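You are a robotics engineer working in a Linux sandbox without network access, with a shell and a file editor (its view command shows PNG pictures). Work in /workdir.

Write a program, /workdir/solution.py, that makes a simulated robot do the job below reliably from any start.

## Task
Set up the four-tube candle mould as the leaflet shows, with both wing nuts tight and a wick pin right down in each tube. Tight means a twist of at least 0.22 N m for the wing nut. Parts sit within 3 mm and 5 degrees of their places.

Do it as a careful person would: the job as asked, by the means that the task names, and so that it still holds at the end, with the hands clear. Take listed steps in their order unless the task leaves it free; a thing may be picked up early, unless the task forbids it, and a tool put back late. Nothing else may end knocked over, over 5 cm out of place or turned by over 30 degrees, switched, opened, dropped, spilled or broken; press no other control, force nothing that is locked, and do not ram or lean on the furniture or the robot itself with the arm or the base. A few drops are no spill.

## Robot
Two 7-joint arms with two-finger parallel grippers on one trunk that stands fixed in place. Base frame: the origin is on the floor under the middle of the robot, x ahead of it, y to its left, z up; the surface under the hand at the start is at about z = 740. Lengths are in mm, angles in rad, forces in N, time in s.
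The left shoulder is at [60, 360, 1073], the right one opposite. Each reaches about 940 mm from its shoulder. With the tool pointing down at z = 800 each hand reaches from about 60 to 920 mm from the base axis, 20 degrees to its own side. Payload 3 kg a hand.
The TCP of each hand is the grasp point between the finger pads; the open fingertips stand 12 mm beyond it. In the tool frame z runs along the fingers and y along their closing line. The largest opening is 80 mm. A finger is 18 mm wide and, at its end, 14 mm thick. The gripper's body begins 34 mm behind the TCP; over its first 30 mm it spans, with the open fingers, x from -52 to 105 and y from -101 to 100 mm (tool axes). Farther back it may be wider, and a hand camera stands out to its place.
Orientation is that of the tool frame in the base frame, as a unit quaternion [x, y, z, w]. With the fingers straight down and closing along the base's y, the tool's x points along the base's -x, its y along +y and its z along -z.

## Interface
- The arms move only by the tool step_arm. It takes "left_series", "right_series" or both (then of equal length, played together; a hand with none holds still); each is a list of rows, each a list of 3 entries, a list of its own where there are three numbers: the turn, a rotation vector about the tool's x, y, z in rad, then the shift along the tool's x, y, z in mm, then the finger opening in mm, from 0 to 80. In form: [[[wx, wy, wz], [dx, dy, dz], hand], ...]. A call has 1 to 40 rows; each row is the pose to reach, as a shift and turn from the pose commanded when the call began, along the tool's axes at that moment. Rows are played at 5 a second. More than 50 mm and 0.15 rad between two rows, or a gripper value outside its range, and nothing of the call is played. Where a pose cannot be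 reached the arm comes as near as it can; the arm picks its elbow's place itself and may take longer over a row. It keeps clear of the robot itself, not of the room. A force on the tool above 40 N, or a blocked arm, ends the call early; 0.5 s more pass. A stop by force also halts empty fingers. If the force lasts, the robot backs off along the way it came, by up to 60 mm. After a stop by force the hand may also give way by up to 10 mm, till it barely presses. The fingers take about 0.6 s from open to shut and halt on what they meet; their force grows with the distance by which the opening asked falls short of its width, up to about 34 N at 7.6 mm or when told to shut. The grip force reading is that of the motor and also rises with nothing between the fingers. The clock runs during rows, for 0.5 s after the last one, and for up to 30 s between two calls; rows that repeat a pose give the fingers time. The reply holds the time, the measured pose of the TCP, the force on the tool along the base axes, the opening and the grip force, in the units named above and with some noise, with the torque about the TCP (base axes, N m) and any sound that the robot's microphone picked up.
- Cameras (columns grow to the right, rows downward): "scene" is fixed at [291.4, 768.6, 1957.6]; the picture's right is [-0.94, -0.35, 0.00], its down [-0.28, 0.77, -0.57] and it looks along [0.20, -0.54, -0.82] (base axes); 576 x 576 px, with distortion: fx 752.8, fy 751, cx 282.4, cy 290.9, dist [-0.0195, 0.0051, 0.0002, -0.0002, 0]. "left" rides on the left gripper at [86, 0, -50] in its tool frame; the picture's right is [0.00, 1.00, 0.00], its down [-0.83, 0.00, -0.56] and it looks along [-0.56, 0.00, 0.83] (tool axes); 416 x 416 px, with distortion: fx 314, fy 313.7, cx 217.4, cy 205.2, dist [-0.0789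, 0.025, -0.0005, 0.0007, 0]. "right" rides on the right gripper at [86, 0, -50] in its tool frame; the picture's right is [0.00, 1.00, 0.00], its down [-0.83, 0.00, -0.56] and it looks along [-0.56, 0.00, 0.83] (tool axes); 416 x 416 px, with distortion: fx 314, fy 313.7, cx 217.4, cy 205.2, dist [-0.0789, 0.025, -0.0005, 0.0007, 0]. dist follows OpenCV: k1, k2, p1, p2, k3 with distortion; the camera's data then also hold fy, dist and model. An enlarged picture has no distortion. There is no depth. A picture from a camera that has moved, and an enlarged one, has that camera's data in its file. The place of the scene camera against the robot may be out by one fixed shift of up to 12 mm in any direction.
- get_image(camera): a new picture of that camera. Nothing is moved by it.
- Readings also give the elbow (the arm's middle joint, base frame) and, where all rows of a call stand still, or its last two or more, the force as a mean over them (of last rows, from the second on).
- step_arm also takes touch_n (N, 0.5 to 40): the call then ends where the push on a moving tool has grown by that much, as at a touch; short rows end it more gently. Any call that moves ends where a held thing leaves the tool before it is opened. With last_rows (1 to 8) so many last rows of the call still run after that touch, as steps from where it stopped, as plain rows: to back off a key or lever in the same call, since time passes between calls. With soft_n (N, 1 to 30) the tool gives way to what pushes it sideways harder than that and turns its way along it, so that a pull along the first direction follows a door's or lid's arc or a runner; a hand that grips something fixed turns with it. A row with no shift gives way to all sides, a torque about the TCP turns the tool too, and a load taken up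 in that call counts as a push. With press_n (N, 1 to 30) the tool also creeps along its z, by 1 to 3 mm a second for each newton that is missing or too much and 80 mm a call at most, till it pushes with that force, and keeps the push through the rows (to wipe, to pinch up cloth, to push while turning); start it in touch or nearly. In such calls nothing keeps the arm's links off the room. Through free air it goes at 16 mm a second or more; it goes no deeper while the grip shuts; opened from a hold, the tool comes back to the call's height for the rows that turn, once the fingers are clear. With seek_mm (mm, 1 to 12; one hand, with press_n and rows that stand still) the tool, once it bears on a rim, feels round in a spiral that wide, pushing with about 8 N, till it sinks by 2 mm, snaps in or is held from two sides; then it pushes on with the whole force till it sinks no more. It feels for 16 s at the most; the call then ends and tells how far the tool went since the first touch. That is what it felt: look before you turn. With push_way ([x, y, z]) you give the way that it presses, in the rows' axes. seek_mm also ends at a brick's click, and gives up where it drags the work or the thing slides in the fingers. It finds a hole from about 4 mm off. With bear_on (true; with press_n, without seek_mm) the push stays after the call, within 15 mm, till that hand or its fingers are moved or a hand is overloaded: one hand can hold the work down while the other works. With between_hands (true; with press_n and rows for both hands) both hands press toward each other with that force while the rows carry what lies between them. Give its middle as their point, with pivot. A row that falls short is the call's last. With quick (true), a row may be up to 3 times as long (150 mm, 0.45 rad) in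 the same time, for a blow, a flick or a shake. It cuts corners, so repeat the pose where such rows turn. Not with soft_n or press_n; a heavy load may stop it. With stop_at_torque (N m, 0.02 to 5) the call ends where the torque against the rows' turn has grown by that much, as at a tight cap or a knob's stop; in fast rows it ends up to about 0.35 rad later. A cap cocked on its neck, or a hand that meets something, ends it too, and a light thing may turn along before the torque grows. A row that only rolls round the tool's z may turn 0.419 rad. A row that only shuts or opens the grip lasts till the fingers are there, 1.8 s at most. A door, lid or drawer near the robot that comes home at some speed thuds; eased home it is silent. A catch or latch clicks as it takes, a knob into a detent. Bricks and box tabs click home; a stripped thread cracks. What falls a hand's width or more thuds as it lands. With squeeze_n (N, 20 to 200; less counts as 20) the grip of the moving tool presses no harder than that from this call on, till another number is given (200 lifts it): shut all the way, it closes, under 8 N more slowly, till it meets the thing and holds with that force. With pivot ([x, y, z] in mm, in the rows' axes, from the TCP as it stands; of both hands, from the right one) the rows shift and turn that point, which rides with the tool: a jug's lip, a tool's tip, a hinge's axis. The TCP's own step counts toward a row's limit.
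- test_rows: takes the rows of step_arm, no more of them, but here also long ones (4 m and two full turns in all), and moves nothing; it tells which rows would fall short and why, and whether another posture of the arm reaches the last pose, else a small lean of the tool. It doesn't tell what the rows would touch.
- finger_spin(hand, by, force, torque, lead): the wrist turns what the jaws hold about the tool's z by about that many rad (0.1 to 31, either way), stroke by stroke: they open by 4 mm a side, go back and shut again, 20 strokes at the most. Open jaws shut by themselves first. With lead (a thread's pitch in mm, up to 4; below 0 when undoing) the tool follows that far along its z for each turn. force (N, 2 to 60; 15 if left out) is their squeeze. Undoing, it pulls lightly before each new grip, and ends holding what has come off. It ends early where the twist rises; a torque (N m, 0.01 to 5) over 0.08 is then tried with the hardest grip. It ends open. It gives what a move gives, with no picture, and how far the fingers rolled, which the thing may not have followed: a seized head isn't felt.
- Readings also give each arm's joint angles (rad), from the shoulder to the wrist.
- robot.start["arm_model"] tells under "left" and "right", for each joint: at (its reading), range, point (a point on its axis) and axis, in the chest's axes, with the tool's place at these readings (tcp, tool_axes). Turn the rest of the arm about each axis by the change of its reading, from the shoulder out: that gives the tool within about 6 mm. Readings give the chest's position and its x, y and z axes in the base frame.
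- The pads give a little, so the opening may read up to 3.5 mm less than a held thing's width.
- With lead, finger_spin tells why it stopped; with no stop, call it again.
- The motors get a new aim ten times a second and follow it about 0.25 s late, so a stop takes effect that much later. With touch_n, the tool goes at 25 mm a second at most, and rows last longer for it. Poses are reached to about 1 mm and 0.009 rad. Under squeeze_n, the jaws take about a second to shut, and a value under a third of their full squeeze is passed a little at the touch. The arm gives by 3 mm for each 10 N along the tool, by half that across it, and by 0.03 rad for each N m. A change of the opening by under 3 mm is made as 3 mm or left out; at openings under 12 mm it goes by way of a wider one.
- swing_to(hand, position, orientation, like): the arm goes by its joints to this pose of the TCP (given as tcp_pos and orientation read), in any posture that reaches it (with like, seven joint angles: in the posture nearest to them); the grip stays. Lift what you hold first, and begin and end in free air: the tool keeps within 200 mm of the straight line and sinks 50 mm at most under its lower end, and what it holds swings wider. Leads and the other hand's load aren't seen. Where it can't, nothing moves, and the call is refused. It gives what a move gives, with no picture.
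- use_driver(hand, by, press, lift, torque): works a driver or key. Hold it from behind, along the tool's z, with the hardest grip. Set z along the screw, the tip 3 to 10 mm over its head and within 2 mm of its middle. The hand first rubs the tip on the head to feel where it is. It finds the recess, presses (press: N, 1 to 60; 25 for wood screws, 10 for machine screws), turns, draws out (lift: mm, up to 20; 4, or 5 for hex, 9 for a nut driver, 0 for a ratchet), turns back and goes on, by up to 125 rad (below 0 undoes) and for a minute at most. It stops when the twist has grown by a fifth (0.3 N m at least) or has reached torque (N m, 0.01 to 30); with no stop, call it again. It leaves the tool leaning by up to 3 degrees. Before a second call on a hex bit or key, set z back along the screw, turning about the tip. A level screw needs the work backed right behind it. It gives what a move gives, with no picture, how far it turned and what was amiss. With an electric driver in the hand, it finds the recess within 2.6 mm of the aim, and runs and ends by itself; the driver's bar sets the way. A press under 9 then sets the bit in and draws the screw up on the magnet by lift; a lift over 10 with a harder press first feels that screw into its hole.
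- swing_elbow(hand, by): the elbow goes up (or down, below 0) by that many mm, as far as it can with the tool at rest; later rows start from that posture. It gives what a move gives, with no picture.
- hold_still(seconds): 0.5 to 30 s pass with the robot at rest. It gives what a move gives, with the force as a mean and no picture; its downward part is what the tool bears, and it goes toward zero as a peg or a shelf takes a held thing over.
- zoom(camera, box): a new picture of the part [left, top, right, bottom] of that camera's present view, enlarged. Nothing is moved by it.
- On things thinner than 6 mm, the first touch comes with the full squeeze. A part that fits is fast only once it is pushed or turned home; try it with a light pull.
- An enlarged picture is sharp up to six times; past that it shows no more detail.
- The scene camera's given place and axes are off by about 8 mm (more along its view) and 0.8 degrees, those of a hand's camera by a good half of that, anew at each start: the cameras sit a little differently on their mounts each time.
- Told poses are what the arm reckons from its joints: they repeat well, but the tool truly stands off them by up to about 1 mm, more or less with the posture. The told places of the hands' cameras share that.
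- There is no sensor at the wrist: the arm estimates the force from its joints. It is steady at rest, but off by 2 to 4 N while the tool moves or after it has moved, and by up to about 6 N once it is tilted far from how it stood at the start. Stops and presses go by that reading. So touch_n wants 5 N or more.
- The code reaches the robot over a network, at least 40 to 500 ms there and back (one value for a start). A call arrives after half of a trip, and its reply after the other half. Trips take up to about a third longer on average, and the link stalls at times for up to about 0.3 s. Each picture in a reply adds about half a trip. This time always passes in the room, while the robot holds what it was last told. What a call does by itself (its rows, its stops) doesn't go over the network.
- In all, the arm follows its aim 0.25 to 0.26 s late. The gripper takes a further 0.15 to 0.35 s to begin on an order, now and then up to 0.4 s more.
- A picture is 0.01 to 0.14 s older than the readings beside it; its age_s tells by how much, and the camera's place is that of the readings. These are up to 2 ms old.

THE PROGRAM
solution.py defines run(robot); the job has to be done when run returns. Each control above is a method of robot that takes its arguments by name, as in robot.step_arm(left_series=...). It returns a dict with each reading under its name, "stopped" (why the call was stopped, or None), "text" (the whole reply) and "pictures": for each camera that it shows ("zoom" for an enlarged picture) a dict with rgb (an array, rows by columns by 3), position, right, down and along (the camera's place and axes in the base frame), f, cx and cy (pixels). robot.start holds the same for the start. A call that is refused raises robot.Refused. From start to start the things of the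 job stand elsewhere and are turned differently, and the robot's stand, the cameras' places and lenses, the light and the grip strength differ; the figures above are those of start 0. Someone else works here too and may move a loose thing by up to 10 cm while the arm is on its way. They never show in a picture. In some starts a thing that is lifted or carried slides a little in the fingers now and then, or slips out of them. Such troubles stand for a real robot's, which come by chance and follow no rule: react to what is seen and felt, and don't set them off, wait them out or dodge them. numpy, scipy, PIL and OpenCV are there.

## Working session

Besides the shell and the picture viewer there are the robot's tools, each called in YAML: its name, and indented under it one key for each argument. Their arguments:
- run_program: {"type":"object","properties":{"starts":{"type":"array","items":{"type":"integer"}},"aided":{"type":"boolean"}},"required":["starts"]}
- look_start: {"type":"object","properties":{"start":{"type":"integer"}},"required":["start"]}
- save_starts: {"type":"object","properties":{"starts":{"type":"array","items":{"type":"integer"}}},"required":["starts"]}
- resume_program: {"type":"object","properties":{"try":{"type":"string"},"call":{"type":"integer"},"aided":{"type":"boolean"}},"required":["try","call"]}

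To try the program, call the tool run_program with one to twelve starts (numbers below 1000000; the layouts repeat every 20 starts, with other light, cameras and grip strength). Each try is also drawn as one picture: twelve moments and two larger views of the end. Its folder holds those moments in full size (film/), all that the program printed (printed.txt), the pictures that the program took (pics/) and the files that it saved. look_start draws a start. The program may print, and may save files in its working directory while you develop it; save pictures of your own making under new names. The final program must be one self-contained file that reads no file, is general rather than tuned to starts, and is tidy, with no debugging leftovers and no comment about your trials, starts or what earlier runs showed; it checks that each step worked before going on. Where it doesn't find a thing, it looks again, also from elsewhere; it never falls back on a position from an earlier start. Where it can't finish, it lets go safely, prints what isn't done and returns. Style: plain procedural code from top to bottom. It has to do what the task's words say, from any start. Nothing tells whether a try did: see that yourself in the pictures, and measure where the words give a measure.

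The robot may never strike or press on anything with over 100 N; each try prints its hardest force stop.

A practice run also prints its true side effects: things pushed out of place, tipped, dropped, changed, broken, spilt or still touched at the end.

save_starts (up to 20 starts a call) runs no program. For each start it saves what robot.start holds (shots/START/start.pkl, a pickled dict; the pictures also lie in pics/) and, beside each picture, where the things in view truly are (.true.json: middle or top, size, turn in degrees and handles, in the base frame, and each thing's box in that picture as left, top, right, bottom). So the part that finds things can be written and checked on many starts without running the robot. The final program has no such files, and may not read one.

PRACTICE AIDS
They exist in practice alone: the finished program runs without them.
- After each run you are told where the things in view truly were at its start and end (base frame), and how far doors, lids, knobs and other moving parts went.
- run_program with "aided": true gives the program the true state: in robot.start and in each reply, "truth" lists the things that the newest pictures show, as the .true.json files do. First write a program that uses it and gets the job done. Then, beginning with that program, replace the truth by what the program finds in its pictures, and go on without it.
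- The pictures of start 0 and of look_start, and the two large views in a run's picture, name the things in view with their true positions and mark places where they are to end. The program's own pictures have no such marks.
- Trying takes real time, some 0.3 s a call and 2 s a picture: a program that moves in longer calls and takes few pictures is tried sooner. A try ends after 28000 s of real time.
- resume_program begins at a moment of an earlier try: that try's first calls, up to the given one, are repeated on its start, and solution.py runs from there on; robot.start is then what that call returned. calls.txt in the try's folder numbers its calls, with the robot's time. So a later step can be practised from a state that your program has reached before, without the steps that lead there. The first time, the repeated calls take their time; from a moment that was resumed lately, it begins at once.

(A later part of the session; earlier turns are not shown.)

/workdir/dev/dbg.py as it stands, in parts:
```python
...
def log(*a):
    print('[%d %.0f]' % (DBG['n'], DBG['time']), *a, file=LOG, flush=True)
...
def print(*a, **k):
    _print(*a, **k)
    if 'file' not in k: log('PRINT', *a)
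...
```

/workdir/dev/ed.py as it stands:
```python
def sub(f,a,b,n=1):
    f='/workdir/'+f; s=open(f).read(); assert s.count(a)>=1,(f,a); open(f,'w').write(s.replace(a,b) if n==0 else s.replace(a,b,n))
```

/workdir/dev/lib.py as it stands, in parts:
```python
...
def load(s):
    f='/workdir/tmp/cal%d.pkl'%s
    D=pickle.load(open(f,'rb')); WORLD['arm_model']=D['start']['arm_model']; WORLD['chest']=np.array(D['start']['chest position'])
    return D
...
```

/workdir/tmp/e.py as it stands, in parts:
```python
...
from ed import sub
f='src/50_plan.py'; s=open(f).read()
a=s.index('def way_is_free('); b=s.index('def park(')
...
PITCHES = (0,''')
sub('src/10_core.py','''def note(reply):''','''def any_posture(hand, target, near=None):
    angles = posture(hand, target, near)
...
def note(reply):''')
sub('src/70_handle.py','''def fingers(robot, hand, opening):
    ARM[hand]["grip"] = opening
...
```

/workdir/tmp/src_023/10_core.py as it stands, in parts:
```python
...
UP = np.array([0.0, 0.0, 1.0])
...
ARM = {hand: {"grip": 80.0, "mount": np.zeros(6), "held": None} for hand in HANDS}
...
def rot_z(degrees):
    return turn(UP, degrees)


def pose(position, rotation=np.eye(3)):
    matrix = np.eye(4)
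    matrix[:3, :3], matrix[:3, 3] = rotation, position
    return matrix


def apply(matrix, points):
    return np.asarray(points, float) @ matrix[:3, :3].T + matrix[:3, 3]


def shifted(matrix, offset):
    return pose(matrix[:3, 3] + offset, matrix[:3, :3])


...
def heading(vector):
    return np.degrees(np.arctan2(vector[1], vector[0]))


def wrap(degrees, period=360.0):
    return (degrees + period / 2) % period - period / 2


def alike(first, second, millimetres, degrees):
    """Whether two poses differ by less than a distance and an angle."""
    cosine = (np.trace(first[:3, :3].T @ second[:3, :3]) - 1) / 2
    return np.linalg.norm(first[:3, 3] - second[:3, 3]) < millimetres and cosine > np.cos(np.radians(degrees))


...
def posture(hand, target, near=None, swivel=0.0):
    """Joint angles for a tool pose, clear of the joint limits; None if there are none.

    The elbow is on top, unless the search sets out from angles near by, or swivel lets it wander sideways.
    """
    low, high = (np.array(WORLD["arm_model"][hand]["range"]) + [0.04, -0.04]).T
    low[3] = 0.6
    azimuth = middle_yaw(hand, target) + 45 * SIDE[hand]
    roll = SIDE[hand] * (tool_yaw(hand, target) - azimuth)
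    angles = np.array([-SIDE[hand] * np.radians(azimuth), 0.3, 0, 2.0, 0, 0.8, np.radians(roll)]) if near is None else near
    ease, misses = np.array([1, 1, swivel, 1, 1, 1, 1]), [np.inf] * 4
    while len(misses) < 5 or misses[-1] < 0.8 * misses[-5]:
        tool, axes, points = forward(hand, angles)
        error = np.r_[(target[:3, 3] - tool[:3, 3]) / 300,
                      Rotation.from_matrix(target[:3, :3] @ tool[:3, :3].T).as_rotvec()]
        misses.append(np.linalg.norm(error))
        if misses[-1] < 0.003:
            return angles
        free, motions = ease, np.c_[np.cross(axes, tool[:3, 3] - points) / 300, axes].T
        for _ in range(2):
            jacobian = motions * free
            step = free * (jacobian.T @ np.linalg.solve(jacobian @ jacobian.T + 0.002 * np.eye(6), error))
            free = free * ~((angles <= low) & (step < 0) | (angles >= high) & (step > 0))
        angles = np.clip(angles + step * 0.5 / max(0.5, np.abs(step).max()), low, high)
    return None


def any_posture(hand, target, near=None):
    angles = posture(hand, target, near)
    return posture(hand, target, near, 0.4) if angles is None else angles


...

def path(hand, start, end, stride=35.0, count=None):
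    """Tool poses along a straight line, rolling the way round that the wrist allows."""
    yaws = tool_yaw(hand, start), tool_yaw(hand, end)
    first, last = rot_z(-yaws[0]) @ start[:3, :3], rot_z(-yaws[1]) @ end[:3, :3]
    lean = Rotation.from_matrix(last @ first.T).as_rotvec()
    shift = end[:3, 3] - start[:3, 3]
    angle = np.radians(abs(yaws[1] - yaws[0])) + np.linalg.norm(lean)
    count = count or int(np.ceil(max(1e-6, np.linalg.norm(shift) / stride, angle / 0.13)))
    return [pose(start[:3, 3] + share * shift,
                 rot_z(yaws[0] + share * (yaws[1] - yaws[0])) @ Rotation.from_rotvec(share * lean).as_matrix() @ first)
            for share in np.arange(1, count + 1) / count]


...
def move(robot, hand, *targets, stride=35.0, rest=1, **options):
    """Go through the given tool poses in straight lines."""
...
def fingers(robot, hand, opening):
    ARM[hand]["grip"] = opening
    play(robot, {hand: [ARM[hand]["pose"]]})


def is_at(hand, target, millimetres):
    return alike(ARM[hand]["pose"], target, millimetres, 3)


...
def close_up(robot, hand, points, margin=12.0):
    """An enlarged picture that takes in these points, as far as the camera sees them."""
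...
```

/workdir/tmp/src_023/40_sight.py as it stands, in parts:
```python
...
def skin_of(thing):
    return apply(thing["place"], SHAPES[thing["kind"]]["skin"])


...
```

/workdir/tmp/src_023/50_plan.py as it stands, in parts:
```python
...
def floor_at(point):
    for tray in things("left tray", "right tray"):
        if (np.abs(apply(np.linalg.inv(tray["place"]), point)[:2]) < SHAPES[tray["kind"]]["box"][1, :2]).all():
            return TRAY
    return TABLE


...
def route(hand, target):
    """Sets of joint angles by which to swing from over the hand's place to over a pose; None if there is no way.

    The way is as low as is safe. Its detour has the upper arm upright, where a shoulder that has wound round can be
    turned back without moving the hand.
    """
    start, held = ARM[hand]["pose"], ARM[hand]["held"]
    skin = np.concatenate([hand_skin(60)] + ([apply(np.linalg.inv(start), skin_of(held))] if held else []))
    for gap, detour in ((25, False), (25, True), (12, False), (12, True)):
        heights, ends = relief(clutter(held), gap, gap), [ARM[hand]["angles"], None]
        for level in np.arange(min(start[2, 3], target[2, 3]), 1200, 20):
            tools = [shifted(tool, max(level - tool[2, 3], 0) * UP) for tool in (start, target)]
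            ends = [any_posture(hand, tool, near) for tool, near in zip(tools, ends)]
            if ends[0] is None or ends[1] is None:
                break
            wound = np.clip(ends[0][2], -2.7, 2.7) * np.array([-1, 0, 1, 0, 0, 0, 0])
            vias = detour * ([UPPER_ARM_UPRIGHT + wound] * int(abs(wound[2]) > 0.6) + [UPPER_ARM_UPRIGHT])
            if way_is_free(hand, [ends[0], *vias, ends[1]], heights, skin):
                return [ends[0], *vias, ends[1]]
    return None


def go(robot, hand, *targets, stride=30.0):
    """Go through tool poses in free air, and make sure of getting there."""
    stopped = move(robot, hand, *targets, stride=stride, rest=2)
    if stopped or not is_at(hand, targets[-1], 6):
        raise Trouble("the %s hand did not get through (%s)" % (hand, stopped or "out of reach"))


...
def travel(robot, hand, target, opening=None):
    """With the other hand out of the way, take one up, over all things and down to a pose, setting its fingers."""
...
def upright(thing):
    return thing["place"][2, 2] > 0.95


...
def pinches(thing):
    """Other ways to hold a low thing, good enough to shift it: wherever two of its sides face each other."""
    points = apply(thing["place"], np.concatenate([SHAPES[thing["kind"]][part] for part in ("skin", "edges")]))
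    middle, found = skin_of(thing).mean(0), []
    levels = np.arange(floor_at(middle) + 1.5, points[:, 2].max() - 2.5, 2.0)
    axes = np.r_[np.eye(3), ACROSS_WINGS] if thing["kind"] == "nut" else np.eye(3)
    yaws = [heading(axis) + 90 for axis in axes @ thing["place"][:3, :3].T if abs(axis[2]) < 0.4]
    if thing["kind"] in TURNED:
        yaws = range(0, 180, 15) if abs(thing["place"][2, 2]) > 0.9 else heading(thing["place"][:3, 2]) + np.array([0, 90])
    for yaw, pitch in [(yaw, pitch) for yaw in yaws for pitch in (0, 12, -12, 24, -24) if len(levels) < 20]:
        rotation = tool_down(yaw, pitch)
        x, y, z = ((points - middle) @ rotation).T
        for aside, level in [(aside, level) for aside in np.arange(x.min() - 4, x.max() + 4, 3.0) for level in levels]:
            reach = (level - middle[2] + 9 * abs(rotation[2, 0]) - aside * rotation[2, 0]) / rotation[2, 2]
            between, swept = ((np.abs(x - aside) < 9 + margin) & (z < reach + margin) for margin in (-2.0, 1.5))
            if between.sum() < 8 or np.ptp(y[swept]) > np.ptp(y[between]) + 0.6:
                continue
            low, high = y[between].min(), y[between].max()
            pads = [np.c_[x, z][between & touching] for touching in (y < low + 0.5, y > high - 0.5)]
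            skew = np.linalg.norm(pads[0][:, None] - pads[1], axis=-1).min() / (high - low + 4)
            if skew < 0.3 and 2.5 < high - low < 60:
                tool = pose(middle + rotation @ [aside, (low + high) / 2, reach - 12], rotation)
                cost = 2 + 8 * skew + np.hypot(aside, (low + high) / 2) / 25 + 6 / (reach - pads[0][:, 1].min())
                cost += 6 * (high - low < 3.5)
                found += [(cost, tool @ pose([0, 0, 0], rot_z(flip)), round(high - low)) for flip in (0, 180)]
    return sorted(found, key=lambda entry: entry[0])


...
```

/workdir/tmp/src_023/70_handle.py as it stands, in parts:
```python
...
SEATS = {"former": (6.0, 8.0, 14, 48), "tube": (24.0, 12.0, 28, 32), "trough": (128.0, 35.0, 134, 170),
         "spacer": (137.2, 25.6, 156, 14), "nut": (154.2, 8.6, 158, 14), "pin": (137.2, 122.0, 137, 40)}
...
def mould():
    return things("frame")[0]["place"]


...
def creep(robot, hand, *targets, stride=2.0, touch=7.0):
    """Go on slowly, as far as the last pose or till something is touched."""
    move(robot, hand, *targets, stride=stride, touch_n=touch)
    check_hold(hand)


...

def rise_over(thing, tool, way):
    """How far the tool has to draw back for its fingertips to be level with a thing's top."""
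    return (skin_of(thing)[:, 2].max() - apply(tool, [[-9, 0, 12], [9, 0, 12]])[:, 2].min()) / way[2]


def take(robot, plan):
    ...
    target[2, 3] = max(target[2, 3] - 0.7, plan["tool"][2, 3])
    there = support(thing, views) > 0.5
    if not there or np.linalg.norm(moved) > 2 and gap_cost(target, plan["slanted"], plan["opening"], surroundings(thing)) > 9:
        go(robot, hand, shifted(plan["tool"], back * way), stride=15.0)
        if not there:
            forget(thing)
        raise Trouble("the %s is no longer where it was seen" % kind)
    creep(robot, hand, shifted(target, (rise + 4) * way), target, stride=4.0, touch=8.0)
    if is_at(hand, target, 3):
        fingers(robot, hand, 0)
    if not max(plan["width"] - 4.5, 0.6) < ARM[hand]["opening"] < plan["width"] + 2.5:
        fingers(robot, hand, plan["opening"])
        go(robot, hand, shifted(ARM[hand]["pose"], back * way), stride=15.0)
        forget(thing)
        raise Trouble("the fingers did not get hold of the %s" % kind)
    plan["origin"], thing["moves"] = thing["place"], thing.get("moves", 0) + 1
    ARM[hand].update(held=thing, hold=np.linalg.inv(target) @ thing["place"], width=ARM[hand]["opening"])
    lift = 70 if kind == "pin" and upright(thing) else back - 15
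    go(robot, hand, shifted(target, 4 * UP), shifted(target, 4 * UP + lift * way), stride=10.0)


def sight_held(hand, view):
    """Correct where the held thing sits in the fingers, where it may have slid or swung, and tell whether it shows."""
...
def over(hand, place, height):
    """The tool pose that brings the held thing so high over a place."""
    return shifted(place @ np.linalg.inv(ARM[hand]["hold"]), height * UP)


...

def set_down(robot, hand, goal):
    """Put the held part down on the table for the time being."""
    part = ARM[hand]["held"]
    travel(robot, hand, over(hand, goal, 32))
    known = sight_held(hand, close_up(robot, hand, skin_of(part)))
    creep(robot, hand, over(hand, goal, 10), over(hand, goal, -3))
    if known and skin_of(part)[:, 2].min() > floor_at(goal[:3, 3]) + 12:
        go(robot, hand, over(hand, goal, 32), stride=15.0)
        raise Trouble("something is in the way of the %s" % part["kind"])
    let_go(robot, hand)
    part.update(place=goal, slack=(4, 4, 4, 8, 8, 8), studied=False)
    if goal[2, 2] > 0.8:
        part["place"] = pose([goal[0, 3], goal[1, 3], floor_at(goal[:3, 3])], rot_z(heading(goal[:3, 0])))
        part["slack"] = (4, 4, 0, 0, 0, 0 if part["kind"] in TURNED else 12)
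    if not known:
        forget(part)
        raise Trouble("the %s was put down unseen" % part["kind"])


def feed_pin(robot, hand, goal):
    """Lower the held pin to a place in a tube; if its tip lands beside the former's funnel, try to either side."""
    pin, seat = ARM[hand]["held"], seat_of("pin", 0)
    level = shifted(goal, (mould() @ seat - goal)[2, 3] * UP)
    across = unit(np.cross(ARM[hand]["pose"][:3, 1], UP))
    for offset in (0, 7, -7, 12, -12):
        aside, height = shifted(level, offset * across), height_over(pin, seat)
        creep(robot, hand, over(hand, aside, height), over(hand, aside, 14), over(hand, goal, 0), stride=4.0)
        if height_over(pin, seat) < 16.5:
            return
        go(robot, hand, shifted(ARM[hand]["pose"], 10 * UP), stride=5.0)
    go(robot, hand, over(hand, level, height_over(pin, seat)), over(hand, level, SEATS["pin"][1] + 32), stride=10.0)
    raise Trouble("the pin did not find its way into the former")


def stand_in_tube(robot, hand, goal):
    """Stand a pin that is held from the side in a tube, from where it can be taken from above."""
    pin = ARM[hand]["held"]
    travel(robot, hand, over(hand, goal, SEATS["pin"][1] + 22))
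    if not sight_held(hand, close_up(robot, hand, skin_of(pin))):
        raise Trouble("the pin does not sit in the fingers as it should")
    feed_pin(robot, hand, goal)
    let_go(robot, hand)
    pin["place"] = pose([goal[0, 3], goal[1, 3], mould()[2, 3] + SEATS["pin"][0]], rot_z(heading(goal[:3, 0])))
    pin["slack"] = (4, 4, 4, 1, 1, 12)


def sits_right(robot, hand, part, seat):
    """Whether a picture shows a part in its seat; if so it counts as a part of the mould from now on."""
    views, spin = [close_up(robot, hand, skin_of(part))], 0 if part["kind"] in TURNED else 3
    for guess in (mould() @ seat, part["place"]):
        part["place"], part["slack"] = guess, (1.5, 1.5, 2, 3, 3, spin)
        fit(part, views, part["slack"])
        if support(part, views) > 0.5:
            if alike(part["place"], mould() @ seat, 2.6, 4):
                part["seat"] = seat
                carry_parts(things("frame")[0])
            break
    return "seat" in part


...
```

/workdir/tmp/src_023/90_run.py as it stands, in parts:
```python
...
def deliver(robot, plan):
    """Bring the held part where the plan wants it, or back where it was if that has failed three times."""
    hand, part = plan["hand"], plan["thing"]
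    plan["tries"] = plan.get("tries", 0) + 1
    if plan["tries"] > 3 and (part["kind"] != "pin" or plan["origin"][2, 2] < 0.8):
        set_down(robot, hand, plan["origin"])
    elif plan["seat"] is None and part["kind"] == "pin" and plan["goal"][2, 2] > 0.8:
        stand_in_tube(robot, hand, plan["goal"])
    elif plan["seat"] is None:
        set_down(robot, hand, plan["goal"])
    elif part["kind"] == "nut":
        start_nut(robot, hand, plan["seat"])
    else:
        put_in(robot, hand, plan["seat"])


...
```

```bash
cd /workdir; sed -n 43,45p runs/023_start41/log.txt | cut -c1-200; sed -n 290,345p runs/023_start41/log.txt | grep -v swing_to | cut -c1-170; python3 -c "
import pickle;S=pickle.load(open('runs/023_start41/state_0022.pkl','rb'));print(S['WORLD']['arm_model']['right']['range'])"
```

```text
[58 148] step_arm l {'touch_n': 7.0} pos [668.9 160.  782.9] F [-2.6  1.2  1.4] M [-0.05 -0.19  0.1 ] open 28.3 | stopped in row 11 (left hand): touch
[59 166] step_arm l {'press_n': 10, 'seek_mm': 2.5} pos [667.  160.5 777.9] F [1.  0.4 8.4] M [-0.05 -0.31 -0.08] open 28.3 | the left tool went since the first touch: [-1.9, 0.6, -0.2]
[59 166]   let go former [667.78 163.47 744.4 ] F [1.  0.4 8.4]
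[380 842] step_arm l {'stop_at_torque': 0.6} pos [496.3  54.2 909.8] F [-4.4  0.1 -1.1] M [ 0.02 -0.2   0.14] open 15.1 | 
[381 843]      M 0.15 yaw -166 open 15.1 F [-4.1  0.8 -1. ]
[382 844]   STROKE left from 14 twist 0.03 idle 0.12 nut [496.83  54.23 894.08] h 0.1
[383 844]   fit#98 nut  [-0.32  0.22  0.09] [  0.     0.   -11.99] sup 0.85 at [496.47  54.38 894.17]
[383 844]   fit#99 nut  [-0.01  0.   -0.01] [ 0.    0.   -0.01] sup 0.85 at [496.46  54.39 894.16]
[388 858] step_arm l {'stop_at_torque': 0.6} pos [496.6  54.3 909.7] F [-1.4  1.4  1.5] M [-0.27 -0.24  0.04] open 14.4 | 
[389 860] step_arm l {'stop_at_torque': 0.6} pos [497.1  54.2 909.9] F [-3.   0.   1.5] M [-0.2  -0.46  0.23] open 14.2 | 
[390 861]      M 0.37 yaw -165 open 14.2 F [-3.2  1.   0.1]
[391 862]   STROKE left from 14 twist 0.22 idle 0.15 nut [496.77  54.29 893.96] h 0.0
[392 862]   fit#100 nut  [-0.45 -0.16 -0.36] [ 0.    0.   12.24] sup 0.80 at [496.29  54.24 893.6 ]
[392 862]   fit#101 nut  [-0.05 -0.01 -0.03] [0.   0.   0.02] sup 0.80 at [496.24  54.22 893.57]
[397 873] step_arm l {'stop_at_torque': 0.6} pos [496.9  54.1 909.7] F [-0.2  1.4  0.4] M [-0.17 -0.25  0.1 ] open 14.4 | stopped in row 8 (left hand): the torque grew by
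[398 874]      M 0.37 yaw -9 open 14.9 F [-1.3  1.   1. ]
[399 876]      M 0.49 yaw -14 open 14.9 F [-1.5  0.6  0.5]
[400 877]      M 0.71 yaw -19 open 15.1 F [-2.5  0.5  0.1]
[401 879]   STROKE left from 39 twist 0.62 idle 0.09 nut [496.77  54.29 893.76] h -0.2
[402 879]   fit#102 nut  [ 0.82 -0.01 -0.28] [ 0.    0.   20.14] sup 0.73 at [497.54  54.01 893.49]
[402 879]   fit#103 nut  [ 0.1  -0.03 -0.07] [0.   0.   0.02] sup 0.73 at [497.64  53.98 893.42]
[403 882] CHECKPOINT nut 125
[403 882] TAKE nut right cost 9.1 lean 12 yaw -62  open 25 [ 421.84 -223.36  769.11] to rest [ 479.35 -170.    752.56] tip 90
[411 907]   fit#104 nut  [-0.43  1.65 -0.57] [-2.14  0.58  0.56] sup 0.84 at [ 431.13 -247.22  753.05]
[412 910] step_arm r {'touch_n': 8.0} pos [ 421.5 -220.6  769.4] F [1.7 2.1 2.3] M [-0.13  0.05  0.28] open 25.2 | 
[413 912]   shut 0.0
[415 915] PRINT Setback: the fingers did not get hold of the nut
[416 917] hold_still r {'seconds': 1.5} pos [ 421.9 -221.1  796. ] F [1.3 1.5 2.7] M [-0.15 -0.03  0.04] open 25.0 | 
[430 939] search nut 1 [([423, -253, 752], 90)]
[436 955]   fit#105 nut  [0.12 0.21 0.66] [-1.56  0.19 -9.43] sup 0.83 at [ 431.75 -258.11  752.26]
[436 955]   fit#106 nut  [ 0.   -0.07 -0.01] [-0.03  0.12  0.05] sup 0.83 at [ 431.77 -258.1   752.19]
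[436 955] TAKE nut right cost 10.7 lean 0 yaw 116  open 25 [ 423.22 -231.78  767.5 ] to rest [ 459.89 -182.11  751.99] tip 90
[440 970]   fit#107 nut  [-0.36  0.35  0.03] [-1.29  0.1  -0.63] sup 0.89 at [ 431.35 -257.85  752.31]
[441 973] step_arm r {'touch_n': 8.0} pos [ 423.2 -230.9  767.7] F [ 2.4  2.2 -0.7] M [-0.2   0.21  0.25] open 25.0 | 
[442 975]   shut 11.0
[443 976]   width 11.0
[447 984]   fit#108 nut held [-0.87  0.08  0.72] [-0.55  0.21  1.01] sup 0.88 at [ 459.71 -181.72  783.49]
[448 989] step_arm r {'touch_n': 7.0} pos [ 485.7 -173.6  766.5] F [1.1 1.2 4.6] M [-0.17  0.    0.18] open 10.8 | 
[448 989]   let go nut [ 459.97 -181.98  750.48] F [1.1 1.2 4.6]
[458 1004]   fit#109 nut  [ 0.93 -0.84  0.7 ] [-0.72 -0.67  1.42] sup 0.85 at [ 459.69 -181.19  750.91]
[458 1004]   fit#110 nut  [ 0.   -0.02  0.  ] [-0.01 -0.02 -0.02] sup 0.85 at [ 459.69 -181.19  750.9 ]
[458 1004] TAKE nut right cost 10.3 lean 37 yaw 60  open 55 [ 468.64 -165.97  759.9 ] to rest [ 472.   -170.    747.25] tip 24
[462 1011]   fit#111 nut  [-0.81  0.55  0.41] [-0.79  0.24 -0.24] sup 0.86 at [ 458.85 -180.63  751.45]
[[-2.86234, 2.86234], [-1.72788, 1.72788], [-2.86234, 2.86234], [0.10472, 3.03687], [-2.86234, 2.86234], [-0.57596, 3.12414], [-3.64774, 2.07694]]
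```

```bash
cd /workdir; grep -nE "Setback|leant|thud|NO ROUTE|its limit|search (pin|nut|spa)|TAKE (pin|nut)" runs/023_start55/log.txt | cut -c1-210; grep -nE "Setback|leant|thud|NO ROUTE|its limit" runs/023_start{23,71,46,44,25}/log.txt | cut -c1-250
```

```text
9:[22 38] search pin 4 [([599, -380, 754], 92), ([505, -398, 827], 1), ([454, -403, 827], 0), ([402, -404, 826], 0)]
10:[22 38] search spacer 2 [([484, -323, 752], 0), ([561, -341, 752], 0)]
11:[22 38] search nut 2 [([403, -318, 752], 89), ([331, -342, 753], 86)]
27:[39 109] step_arm l {'press_n': 10, 'seek_mm': 2.5} pos [538.5 -74.6 778.2] F [-0.8 -0.9 -0.2] M [ 0.23 -0.16 -0.21] open 27.9 | the left tool went since the first touch: [-0.6, 0.7, -0.1] stops so far: 1, t
216:[276 646] TAKE nut right cost 11.4 lean 45 yaw 113 slanted open 55 [ 397.9  -311.5   759.75] to rest [ 382.56 -136.34  742.47] tip 18
224:[287 668] PRINT Setback: the right arm did not get through (stopped (right hand): the held thing left the tool; the commanded pose is now the measured one)
232:[304 693] search nut 1 [([306, -180, 748], 91)]
237:[310 708] TAKE nut right cost 10.4 lean 42 yaw 86  open 55 [ 306.44 -172.23  755.85] to rest [ 360.01 -136.    743.25] tip 24
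245:[318 724] PRINT Setback: the right hand did not get through (stopped in row 5 (right hand): the held thing left the tool; the commanded pose is now the measured one)
251:[329 738] NO ROUTE right [ 315.5  -192.21 1076.67]
256:[335 751] NO ROUTE right [ 163.8  -231.07 1041.26]
257:[335 751] NO ROUTE right [ 214.45 -146.73 1062.83]
260:[339 759] search nut 1 [([305, -179, 748], 93)]
265:[345 773] TAKE nut right cost 11.9 lean 42 yaw 90  open 55 [ 305.16 -171.46  755.84] to rest [ 359.17 -132.63  743.25] tip 24
279:[361 810] TAKE nut right cost 1.5 lean 12 yaw 14  open 55 [ 359.37 -132.58  756.98] to seat
378:[505 1050] TAKE nut left cost 19.8 lean 24 yaw -8  open 55 [ 328.58 -343.53  759.49] to rest [ 434.77 -266.    746.46] tip 18
392:[524 1091] TAKE nut right cost 1.5 lean 6 yaw -17  open 55 [ 434.87 -266.03  760.99] to seat
492:[670 1332] TAKE pin right cost 20.9 lean 24 yaw 99 slanted open 18 [ 589.08 -311.25  760.17] to rest [472.06   2.26 880.26] tip 0
495:[676 1345] PRINT Setback: the pin is no longer where it was seen
497:[677 1347] TAKE pin right cost 17.7 lean 0 yaw -81  open 17 [ 610.61 -460.57  763.5 ] to rest [ 421.   -270.    750.65] tip 90
513:[702 1417] TAKE pin right cost 10.5 lean 18 yaw -0  open 27 [ 399.68 -266.61  759.16] to rest [507.16 -36.1  889.26] tip 0
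528:[720 1467] TAKE pin right cost 0.6 lean 0 yaw 42  open 27 [507.16 -36.1  908.26] to seat
533:[728 1478] PRINT Setback: the pin is no longer where it was seen
539:[742 1499] search pin 1 [([507, -37, 832], 0)]
540:[742 1499] TAKE pin right cost 0.8 lean 1 yaw 79  open 27 [507.24 -36.45 908.07] to seat
556:[759 1560] TAKE pin right cost 0.8 lean 1 yaw -0  open 27 [ 503.8  -396.93  902.5 ] to seat
573:[779 1600] PRINT Setback: the pin does not sit right
575:[780 1602] TAKE pin right cost 1.6 lean 0 yaw 142  open 27 [507.38 -36.16 907.29] to seat
591:[798 1639] TAKE pin right cost 1.1 lean 1 yaw 2  open 27 [ 454.3  -402.89  902.72] to seat
609:[818 1679] TAKE pin right cost 1.6 lean 1 yaw 2  open 27 [ 403.46 -403.85  901.93] to seat
runs/023_start23/log.txt:456:[619 1226] PRINT Setback: the right hand did not get through (stopped in row 4 (right hand): the held thing left the tool; the commanded pose is now the measured one)
runs/023_start71/log.txt:209:[267 584] PRINT Setback: the nut is no longer where it was seen
runs/023_start46/log.txt:17:[28 76] PRINT Setback: the former is no longer where it was seen
```

```bash
cd /workdir; L=runs/023_start55/log.txt; sed -n 20,30p $L | grep -v swing_to | cut -c1-420; echo; sed -n '217,223p;238,243p;266,276p' $L | cut -c1-190 | grep -v "GO FAIL"; echo; sed -n '493,495p;521,533p;562,574p' $L | grep -v swing_to | cut -c1-170
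```

```text
[35 90]   fit#2 former held [ 0.22  0.12 -0.2 ] [-0.04 -0.39  0.27] sup 0.82 at [540.13 -75.   786.41]
[35 90]   fit#3 frame  [ 0.   -0.11  1.04] [0.   0.   0.01] sup 0.64 at [488.75 -17.86 741.04]
[37 93]   fit#4 former held [0.15 0.12 0.28] [0.04 0.07 0.01] sup 0.81 at [541.53 -75.6  767.09]
[37 93]   fit#5 frame  [ 0.12 -0.21  0.54] [0.   0.   0.01] sup 0.61 at [488.85 -18.07 740.54]
[38 97] step_arm l {'touch_n': 7.0} pos [539.1 -75.8 783.1] F [-2.6 -0.5 -1.1] M [ 0.06 -0.23  0.02] open 28.2 | stopped in row 11 (left hand): touch
[39 109] step_arm l {'press_n': 10, 'seek_mm': 2.5} pos [538.5 -74.6 778.2] F [-0.8 -0.9 -0.2] M [ 0.23 -0.16 -0.21] open 27.9 | the left tool went since the first touch: [-0.6, 0.7, -0.1] stops so far: 1, the hardest at 40 N stopped in row 3 (left hand): the force on the tool passed its limit at 40 N (the readings are from aft
[39 109]   let go former [540.76 -75.02 746.08] F [-0.8 -0.9 -0.2]
[42 112]   fit#6 former  [-0.19  0.6   0.07] [ 0.1  -0.24 -0.  ] sup 0.84 at [541.36 -75.01 746.61]
[42 112] CHECKPOINT former 78

[278 652] swing_to r {'hand': 'right'} pos [ 364.6 -334.7  925. ] F [-0.5  1.9 -1. ] M [-0.41 -0.14 -0.01] open 54.7 | stops so far: 1, the hardest at 40 N
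[279 654] swing_to r {'hand': 'right'} pos [ 373.1 -252.6  823.4] F [-1.9  0.1  2.7] M [-0.05 -0.31  0.18] open 54.7 | stops so far: 1, the hardest at 40 N
[282 657]   fit#72 nut  [ 0.01  0.24 -0.8 ] [ 0.74 -1.09 -0.01] sup 0.82 at [ 405.41 -329.27  750.78]
[283 660] step_arm r {'touch_n': 8.0} pos [ 398.5 -311.2  760.2] F [-3.2 -0.3  0. ] M [-0.11 -0.31  0.29] open 54.7 | stops so far: 1, the hardest at 40 N
[284 662]   shut 40.1
[285 665]   width 40.1
[287 668] swing_to r {'hand': 'right'} pos [ 334.1 -201.   811.8] F [-0.9  4.5 -0.3] M [-0.42 -0.13  0.08] open 0.0 | stops so far: 1, the hardest at 40 N stopped (right hand): the held thin
[312 715] swing_to r {'hand': 'right'} pos [ 310.6 -190.4  910.8] F [-1.6  2.1  1. ] M [-0.29 -0.3   0.21] open 55.1 | stops so far: 1, the hardest at 40 N
[313 717] swing_to r {'hand': 'right'} pos [ 305.7 -172.6  809.3] F [-2.6  0.6 -2.3] M [-0.26 -0.3   0.39] open 55.1 | stops so far: 1, the hardest at 40 N
[315 718]   fit#75 nut  [-0.25 -0.08 -0.  ] [-0.64 -0.44 -0.48] sup 0.82 at [ 304.9  -191.04  746.94]
[316 721] step_arm r {'touch_n': 8.0} pos [ 307.2 -172.3  756.2] F [-1.7  1.7 -0.1] M [-0.33 -0.19  0.33] open 55.1 | stops so far: 1, the hardest at 40 N
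[317 723]   shut 40.5
[318 724] step_arm r {} pos [ 305.4 -172.2  778.6] F [-1.9  2.4 -0.4] M [-0.4  -0.16  0.08] open 30.3 | stops so far: 1, the hardest at 40 N stopped in row 5 (right hand): the held thing lef
[347 780] swing_to r {'hand': 'right'} pos [ 309.6 -190.2  911.5] F [-1.1  2.8 -1.1] M [-0.34 -0.12  0.31] open 55.1 | stops so far: 1, the hardest at 40 N
[348 782] swing_to r {'hand': 'right'} pos [ 304.2 -171.7  811.4] F [-0.5  2.   0.7] M [-0.15 -0.22  0.04] open 55.1 | stops so far: 1, the hardest at 40 N
[350 783]   fit#78 nut  [ 0.09  0.35 -0.82] [-0.17 -0.72 -0.26] sup 0.79 at [ 305.06 -189.91  747.66]
[351 786] step_arm r {'touch_n': 8.0} pos [ 305.8 -171.3  755.9] F [-0.4  3.2 -0.8] M [-0.48 -0.13  0.15] open 55.1 | stops so far: 1, the hardest at 40 N
[352 788]   shut 40.1
[353 790]   width 40.1
[356 798] swing_to r {'hand': 'right'} pos [ 358.7 -133.5  936.1] F [-1.5  2.9 -1.6] M [-0.54 -0.15  0.28] open 40.1 | stops so far: 1, the hardest at 40 N
[358 800]   fit#79 nut held [-0.8  -0.25  0.84] [-1.    0.65 -0.47] sup 0.65 at [ 357.82 -132.66  774.64]
[358 800]   fit#80 nut held [-0.46 -0.18  0.94] [-0.49 -1.89 -0.65] sup 0.63 at [ 357.2  -132.87  774.41]
[358 800]   fit#81 nut held [ 3.33  0.41 -0.02] [  0.16 -14.89  -1.12] sup 0.62 at [ 356.73 -133.57  774.38]
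[358 800]   fit#82 nut held [ 1.04 -0.68 -0.51] [-5.98  1.19 -6.98] sup 0.72 at [ 360.04 -131.55  775.15]

[675 1343]   fit#151 pin  [-0.2   0.82 -0.46] [-2.03 -0.64 -0.49] sup 0.68 at [ 592.98 -336.34  751.48]
[676 1345] PRINT Setback: the pin is no longer where it was seen
[717 1455]   fit#158 pin held [0. 0. 0.] [ 0.    0.   -4.67] sup 0.22 at [ 507.69  -35.8  1033.23]
[717 1455]   fit#159 pin held [ 0.62 -0.03  0.16] [-0.16 -0.39 -0.52] sup 0.66 at [ 507.43  -35.92 1033.7 ]
[718 1464] step_arm r {'touch_n': 7.0} pos [510.3 -28.8 911. ] F [-3.2  3.3  0.3] M [-0.31 -0.16  0.67] open 11.6 | stops so far: 1, the hardest at 40 N
[718 1464]   let go pin [507.47 -36.33 889.43] F [-3.2  3.3  0.3]
[720 1467] TAKE pin right cost 0.6 lean 0 yaw 42  open 27 [507.16 -36.1  908.26] to seat
[727 1476]   fit#160 pin  [ 0.68  0.35 -0.95] [ 0.45 -0.49  7.26] sup 0.41 at [507.68 -36.04 876.3 ]
[728 1478] PRINT Setback: the pin is no longer where it was seen
[773 1584]   fit#170 pin held [ 0. -0.  0.] [ 0.   -0.    0.56] sup 0.63 at [ 506.09  -36.89 1031.98]
[773 1584]   fit#171 pin held [-0.75 -0.2   0.42] [-0.25  0.81 -0.06] sup 0.64 at [ 506.24  -37.15 1031.57]
[773 1584]   fit#172 frame  [ 0.59 -0.49  0.03] [0.   0.   0.01] sup 0.82 at [489.33 -17.77 740.03]
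[775 1586]   fit#173 pin held [-0. -0.  0.] [-0.    0.   -0.62] sup 0.62 at [ 506.75  -36.65 1011.17]
[775 1586]   fit#174 pin held [-0.24  0.12  0.11] [-0.05 -0.29 -0.22] sup 0.65 at [ 507.13  -36.85 1011.07]
[775 1586]   fit#175 frame  [ 0.12  0.02 -0.03] [ 0.  0. -0.] sup 0.80 at [489.45 -17.76 739.97]
[776 1596] step_arm r {'touch_n': 7.0} pos [507.5 -36.3 908.4] F [-0.8  2.9  1.3] M [-0.42  0.    0.28] open 11.9 | stops so far: 1, the hardest at 40 N stopped in row 37
[776 1596]   let go pin [508.16 -37.09 875.86] F [-0.8  2.9  1.3]
[779 1600]   fit#176 pin  [ 0.3   0.56 -0.88] [-0.3   0.02  9.84] sup 0.69 at [507.38 -36.32 876.29]
[779 1600] PRINT Setback: the pin does not sit right
[780 1602] hold_still r {'seconds': 1.5} pos [507.6 -35.7 944.2] F [-0.3  3.6 -0.2] M [-0.47  0.13 -0.05] open 20.7 | stops so far: 1, the hardest at 40 N
```

```bash
cd /workdir; for r in runs/02[023]_start*; do echo -n "${r#runs/}: "; grep -A1 "let go pin" $r/log.txt | grep -E "fit#[0-9]+ pin  " | sed -E 's/.*\] \[([^]]*)\] sup ([0-9.]+).*/\1 \2/' | awk '{printf "(%.1f %.1f) ", sqrt($1*$1+$2*$2), $3}'; echo; done; sed -n '450,456p' runs/023_start23/log.txt | cut -c1-200
```

```text
020_start20: (0.5 0.1) (0.7 -0.3) (0.3 0.6) (0.3 10.8) (0.1 0.2) 
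020_start27: (0.8 -0.7) (1.2 0.4) (0.2 0.2) (0.2 0.5) 
020_start30: (0.8 0.3) (0.9 0.3) (0.5 0.6) (0.3 -1.5) (1.0 -0.1) (0.3 0.2) (0.9 -0.4) (0.8 0.2) 
020_start31: 
020_start33: (0.5 0.1) (0.6 0.1) (0.4 -0.2) (0.7 0.6) 
020_start34: (0.3 -0.5) (0.6 -0.2) (0.2 0.3) (0.8 0.3) 
020_start37: (0.4 0.2) (0.2 1.0) (0.4 -0.3) (0.3 0.6) 
022_start21: 
022_start22: (0.6 -0.8) (0.5 0.1) (0.3 0.2) (0.4 0.2) 
022_start24: 
022_start26: 
022_start28: (0.8 -1.9) (0.6 -0.2) (0.6 -0.1) (0.5 -0.0) 
022_start35: 
022_start51: 
023_start23: (0.5 0.9) (0.8 -0.2) (0.7 -0.5) (0.7 -0.2) 
023_start25: (0.2 0.2) (0.6 0.4) (0.3 -0.0) (0.1 0.2) 
023_start41: 
023_start44: (1.3 3.4) (1.0 -0.6) (0.5 -0.2) (1.0 -0.0) 
023_start46: (0.8 1.0) (0.2 -0.3) (0.3 -0.5) (0.2 -0.2) 
023_start55: (0.8 -0.7) (0.3 9.8) (0.7 -0.2) (0.3 -0.3) (0.4 -0.1) 
023_start71: (0.7 -0.3) (0.4 -0.0) (0.6 0.3) (0.5 0.4) 
[613 1217] swing_to r {'hand': 'right'} pos [ 462.5 -239.7  873. ] F [ 0.6  0.9 -1.7] M [-0.09 -0.22  0.1 ] open 27.4 | 
[615 1218]   fit#145 pin  [-0.11 -0.35  0.11] [ 0.42  0.5  -0.23] sup 0.80 at [ 483.34 -251.88  751.12]
[616 1221] step_arm r {'touch_n': 8.0} pos [ 463.6 -240.2  760.5] F [-1.1  1.3 -1.7] M [-0.11 -0.32  0.16] open 27.4 | 
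[618 1224]   width 11.8
[619 1226] step_arm r {} pos [ 463.4 -241.1  867.1] F [ 0.4  1.5 -2.9] M [-0.22 -0.29 -0.04] open 0.0 | stopped in row 4 (right hand): the held thing left the tool; the commanded pose is now the measu
[619 1226] GO FAILED [ 464.  -240.4 1082.7] miss [-137.3    -0.39  166.23] [-0.  0.  0.] [ 0.2   0.03  0.15  2.69 -1.68  0.52 -0.71]  -330.0, 1385.9] right joints allow a turn about the tool's z of: [
[619 1226] PRINT Setback: the right hand did not get through (stopped in row 4 (right hand): the held thing left the tool; the commanded pose is now the measured one)
```

```bash
cd /workdir; python3 - <<'EOF'
import sys; sys.path.insert(0,'dev')
from ed import sub
f='src/10_core.py'
sub(f,'''    low[3] = 0.6
''','''    low[3] = 0.6 if near is None else min(0.6, near[3])
''')
sub(f,'''    angle = np.radians(abs(yaws[1] - yaws[0])) + np.linalg.norm(lean)
    count = count or int(np.ceil(max(1e-6, np.linalg.norm(shift) / stride, angle / 0.13)))
    return [pose(start[:3, 3] + share * shift,
                 rot_z(yaws[0] + share * (yaws[1] - yaws[0])) @ Rotation.from_rotvec(share * lean).as_matrix() @ first)
''','''    roll = wrap(yaws[1] - yaws[0]) if alike(start, end, np.inf, 70) else yaws[1] - yaws[0]
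    count = int(max(np.linalg.norm(shift) / stride, (np.radians(abs(roll)) + np.linalg.norm(lean)) / 0.13)) + 1
    return [pose(start[:3, 3] + share * shift,
                 rot_z(yaws[0] + share * roll) @ Rotation.from_rotvec(share * lean).as_matrix() @ first)
''')
sub(f,'def path(hand, start, end, stride=35.0, count=None):','def path(hand, start, end, stride=35.0):')
f='src/50_plan.py'
sub(f,'''            ends = [any_posture(hand, tool, near) for tool, near in zip(tools, ends)]
            if ends[0] is None or ends[1] is None:
                break
''','''            raised = [any_posture(hand, tool, near) for tool, near in zip(tools, ends)]
            ends = [lower if angles is None else angles for angles, lower in zip(raised, ends)]
            if ends[1] is None:
                return None
''')
sub(f,'''    stopped = move(robot, hand, *targets, stride=stride, rest=2)
    if stopped or not''','''    stopped = move(robot, hand, *targets, stride=stride, rest=2)
    if not stopped and not is_at(hand, targets[-1], 6):
        stopped = move(robot, hand, targets[-1], stride=stride, rest=2)
    if stopped or not''')
sub(f,'''                cost = 2 + 8 * skew + np.hypot(aside, (low + high) / 2) / 25 + 6 / (reach - pads[0][:, 1].min())
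                cost += 6 * (high - low < 3.5)
''','''                depth = reach - max(pad[:, 1].min() for pad in pads)
                cost = 1 + 8 * skew + np.hypot(aside, (low + high) / 2) / 25 + 12 / depth + 4 * (high - low < 3.5)
''')
f='src/70_handle.py'
sub(f,'''    if is_at(hand, target, 3):
        fingers(robot, hand, 0)
''','''    if is_at(hand, target, 3):
        if tips_height(target) < floor_at(target[:3, 3]) + 2 and not upright(thing):
            creep(robot, hand, shifted(target, -4 * UP), stride=1.0, touch=6.0)
            target = ARM[hand]["pose"]
        fingers(robot, hand, 0)
''')
sub(f,'''def rise_over(thing, tool, way):
    """How far the tool has to draw back for its fingertips to be level with a thing's top."""
    return (skin_of(thing)[:, 2].max() - apply(tool, [[-9, 0, 12], [9, 0, 12]])[:, 2].min()) / way[2]
''','''def tips_height(tool):
    return apply(tool, [[-9, 0, 12], [9, 0, 12]])[:, 2].min()


def rise_over(thing, tool, way):
    """How far the tool has to draw back for its fingertips to be level with a thing's top."""
    return (skin_of(thing)[:, 2].max() - tips_height(tool)) / way[2]
''')
sub(f,'''def set_down(robot, hand, goal):
    """Put the held part down on the table for the time being."""
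    part = ARM[hand]["held"]
    travel(robot, hand, over(hand, goal, 32))
    known = sight_held(hand, close_up(robot, hand, skin_of(part)))
''','''def spun_like(goal, thing):
    """A place turned about its own axis as a thing is, which may have rolled in the fingers."""
    return goal @ pose([0, 0, 0], rot_z(heading(thing["place"][:3, 0] @ goal[:3, :3])))


def set_down(robot, hand, goal, tool):
    """Put the held part down on the table for the time being, with the tool in about the given pose."""
    part = ARM[hand]["held"]
    travel(robot, hand, shifted(tool, 35 * UP))
    known = sight_held(hand, close_up(robot, hand, skin_of(part)))
    goal = spun_like(goal, part) if goal[2, 2] > 0.8 else shifted(part["place"], (goal - part["place"])[:3, 3])
''')
sub(f,'''def stand_in_tube(robot, hand, goal):''','''def stand_in_tube(robot, hand, goal, tool):''')
sub(f,'''    travel(robot, hand, over(hand, goal, SEATS["pin"][1] + 22))''','''    travel(robot, hand, shifted(tool, (SEATS["pin"][1] + 30) * UP))''')
sub(f,'''    feed_pin(robot, hand, goal)
''','''    goal = spun_like(goal, pin)
    feed_pin(robot, hand, goal)
''')
sub(f,'''(4, 4, 4, 1, 1, 12)''','''(4, 4, 4, 1, 1, 22)''')
sub(f,'''mould() @ seat, 2.6, 4)''','''mould() @ seat, 2.6, 3.5)''')
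f='src/90_run.py'
sub(f,'''set_down(robot, hand, plan["origin"])''','''set_down(robot, hand, plan["origin"], plan["tool"])''')
sub(f,'''stand_in_tube(robot, hand, plan["goal"])''','''stand_in_tube(robot, hand, plan["goal"], plan["end"])''')
sub(f,'''set_down(robot, hand, plan["goal"])''','''set_down(robot, hand, plan["goal"], plan["end"])''')
EOF
grep -n "count=" src/*.py; dev/build.sh dbg; sed -n 457,480p runs/023_start23/log.txt | grep -v swing_to | cut -c1-170 | head -12
```

```text
1910 solution.py
[620 1228] hold_still r {'seconds': 1.5} pos [ 463.5 -241.   867.1] F [ 0.4  1.4 -3.2] M [-0.14 -0.28 -0.05] open 0.0 | 
[620 1228]   let go pin [ 483.21 -252.38  857.97] F [ 0.4  1.4 -3.2]
[637 1251] search pin 4 [([517, -294, 749], 88), ([496, -401, 827], 1), ([549, -401, 827], 1), ([446, -401, 826], 0)]
[643 1277]   fit#146 pin  [-0.02  1.25 -1.06] [-0.4   0.14  6.97] sup 0.79 at [ 479.78 -271.23  751.54]
[643 1277]   fit#147 pin  [-0.01 -0.03  0.  ] [ 0.02 -0.    0.1 ] sup 0.79 at [ 479.78 -271.22  751.51]
[643 1277] TAKE pin right cost 9.3 lean 40 yaw 148  open 27 [ 460.25 -259.18  760.85] to rest [551.2   14.81 880.19] tip 0
[648 1301]   fit#148 pin  [ 0.14 -0.21  0.09] [ 1.05  1.16 -0.18] sup 0.79 at [ 479.97 -271.38  752.24]
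[649 1304] step_arm r {'touch_n': 8.0} pos [ 460.4 -259.6  761.9] F [ 0.7  2.1 -1.5] M [-0.06 -0.16 -0.06] open 26.9 | 
[651 1307]   width 11.9
[658 1319]   fit#149 pin held [ 0. -0.  0.] [-0.   0.   2.5] sup 0.54 at [ 551.51   14.87 1024.38]
```

```bash
cd /workdir; rm -rf tmp/src_024; cp -r src tmp/src_024; cat > dev/rep.sh <<'EOF'
#!/bin/bash
# short report of a batch
cd /workdir
for r in runs/$1_start*; do echo "== ${r#runs/} $(grep REAL $r/log.txt | cut -d']' -f2) seeks $(grep -c seek_mm $r/log.txt) twists $(awk '/STROKE/{t=$8} /CHECKPOINT/{if(t!="")printf "%s ",t; t=""}' $r/log.txt)"
grep -nE "Setback|leant|thud|its limit|Traceback|  posture" $r/log.txt | sed -E 's/PRINT //; s/\{.*\} //; s/F \[.*open/open/' | cut -c1-${2:-170} | head -${3:-8}; done
EOF
chmod +x dev/rep.sh; dev/rep.sh 023 100 0
```

```text
== 023_start23  REAL 2366 s, cpu 454 s seeks 1 twists 0.59 0.65 
== 023_start25  REAL 2124 s, cpu 276 s seeks 0 twists 0.33 0.54 
== 023_start41  REAL 2188 s, cpu 282 s seeks 3 twists 0.62 0.60 
== 023_start44  REAL 2122 s, cpu 290 s seeks 2 twists 0.47 0.56 
== 023_start46  REAL 2128 s, cpu 316 s seeks 1 twists 0.52 0.72 
== 023_start55  REAL 2518 s, cpu 504 s seeks 1 twists 0.65 0.51 
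== 023_start71  REAL 2269 s, cpu 338 s seeks 0 twists 0.53 0.44 
```

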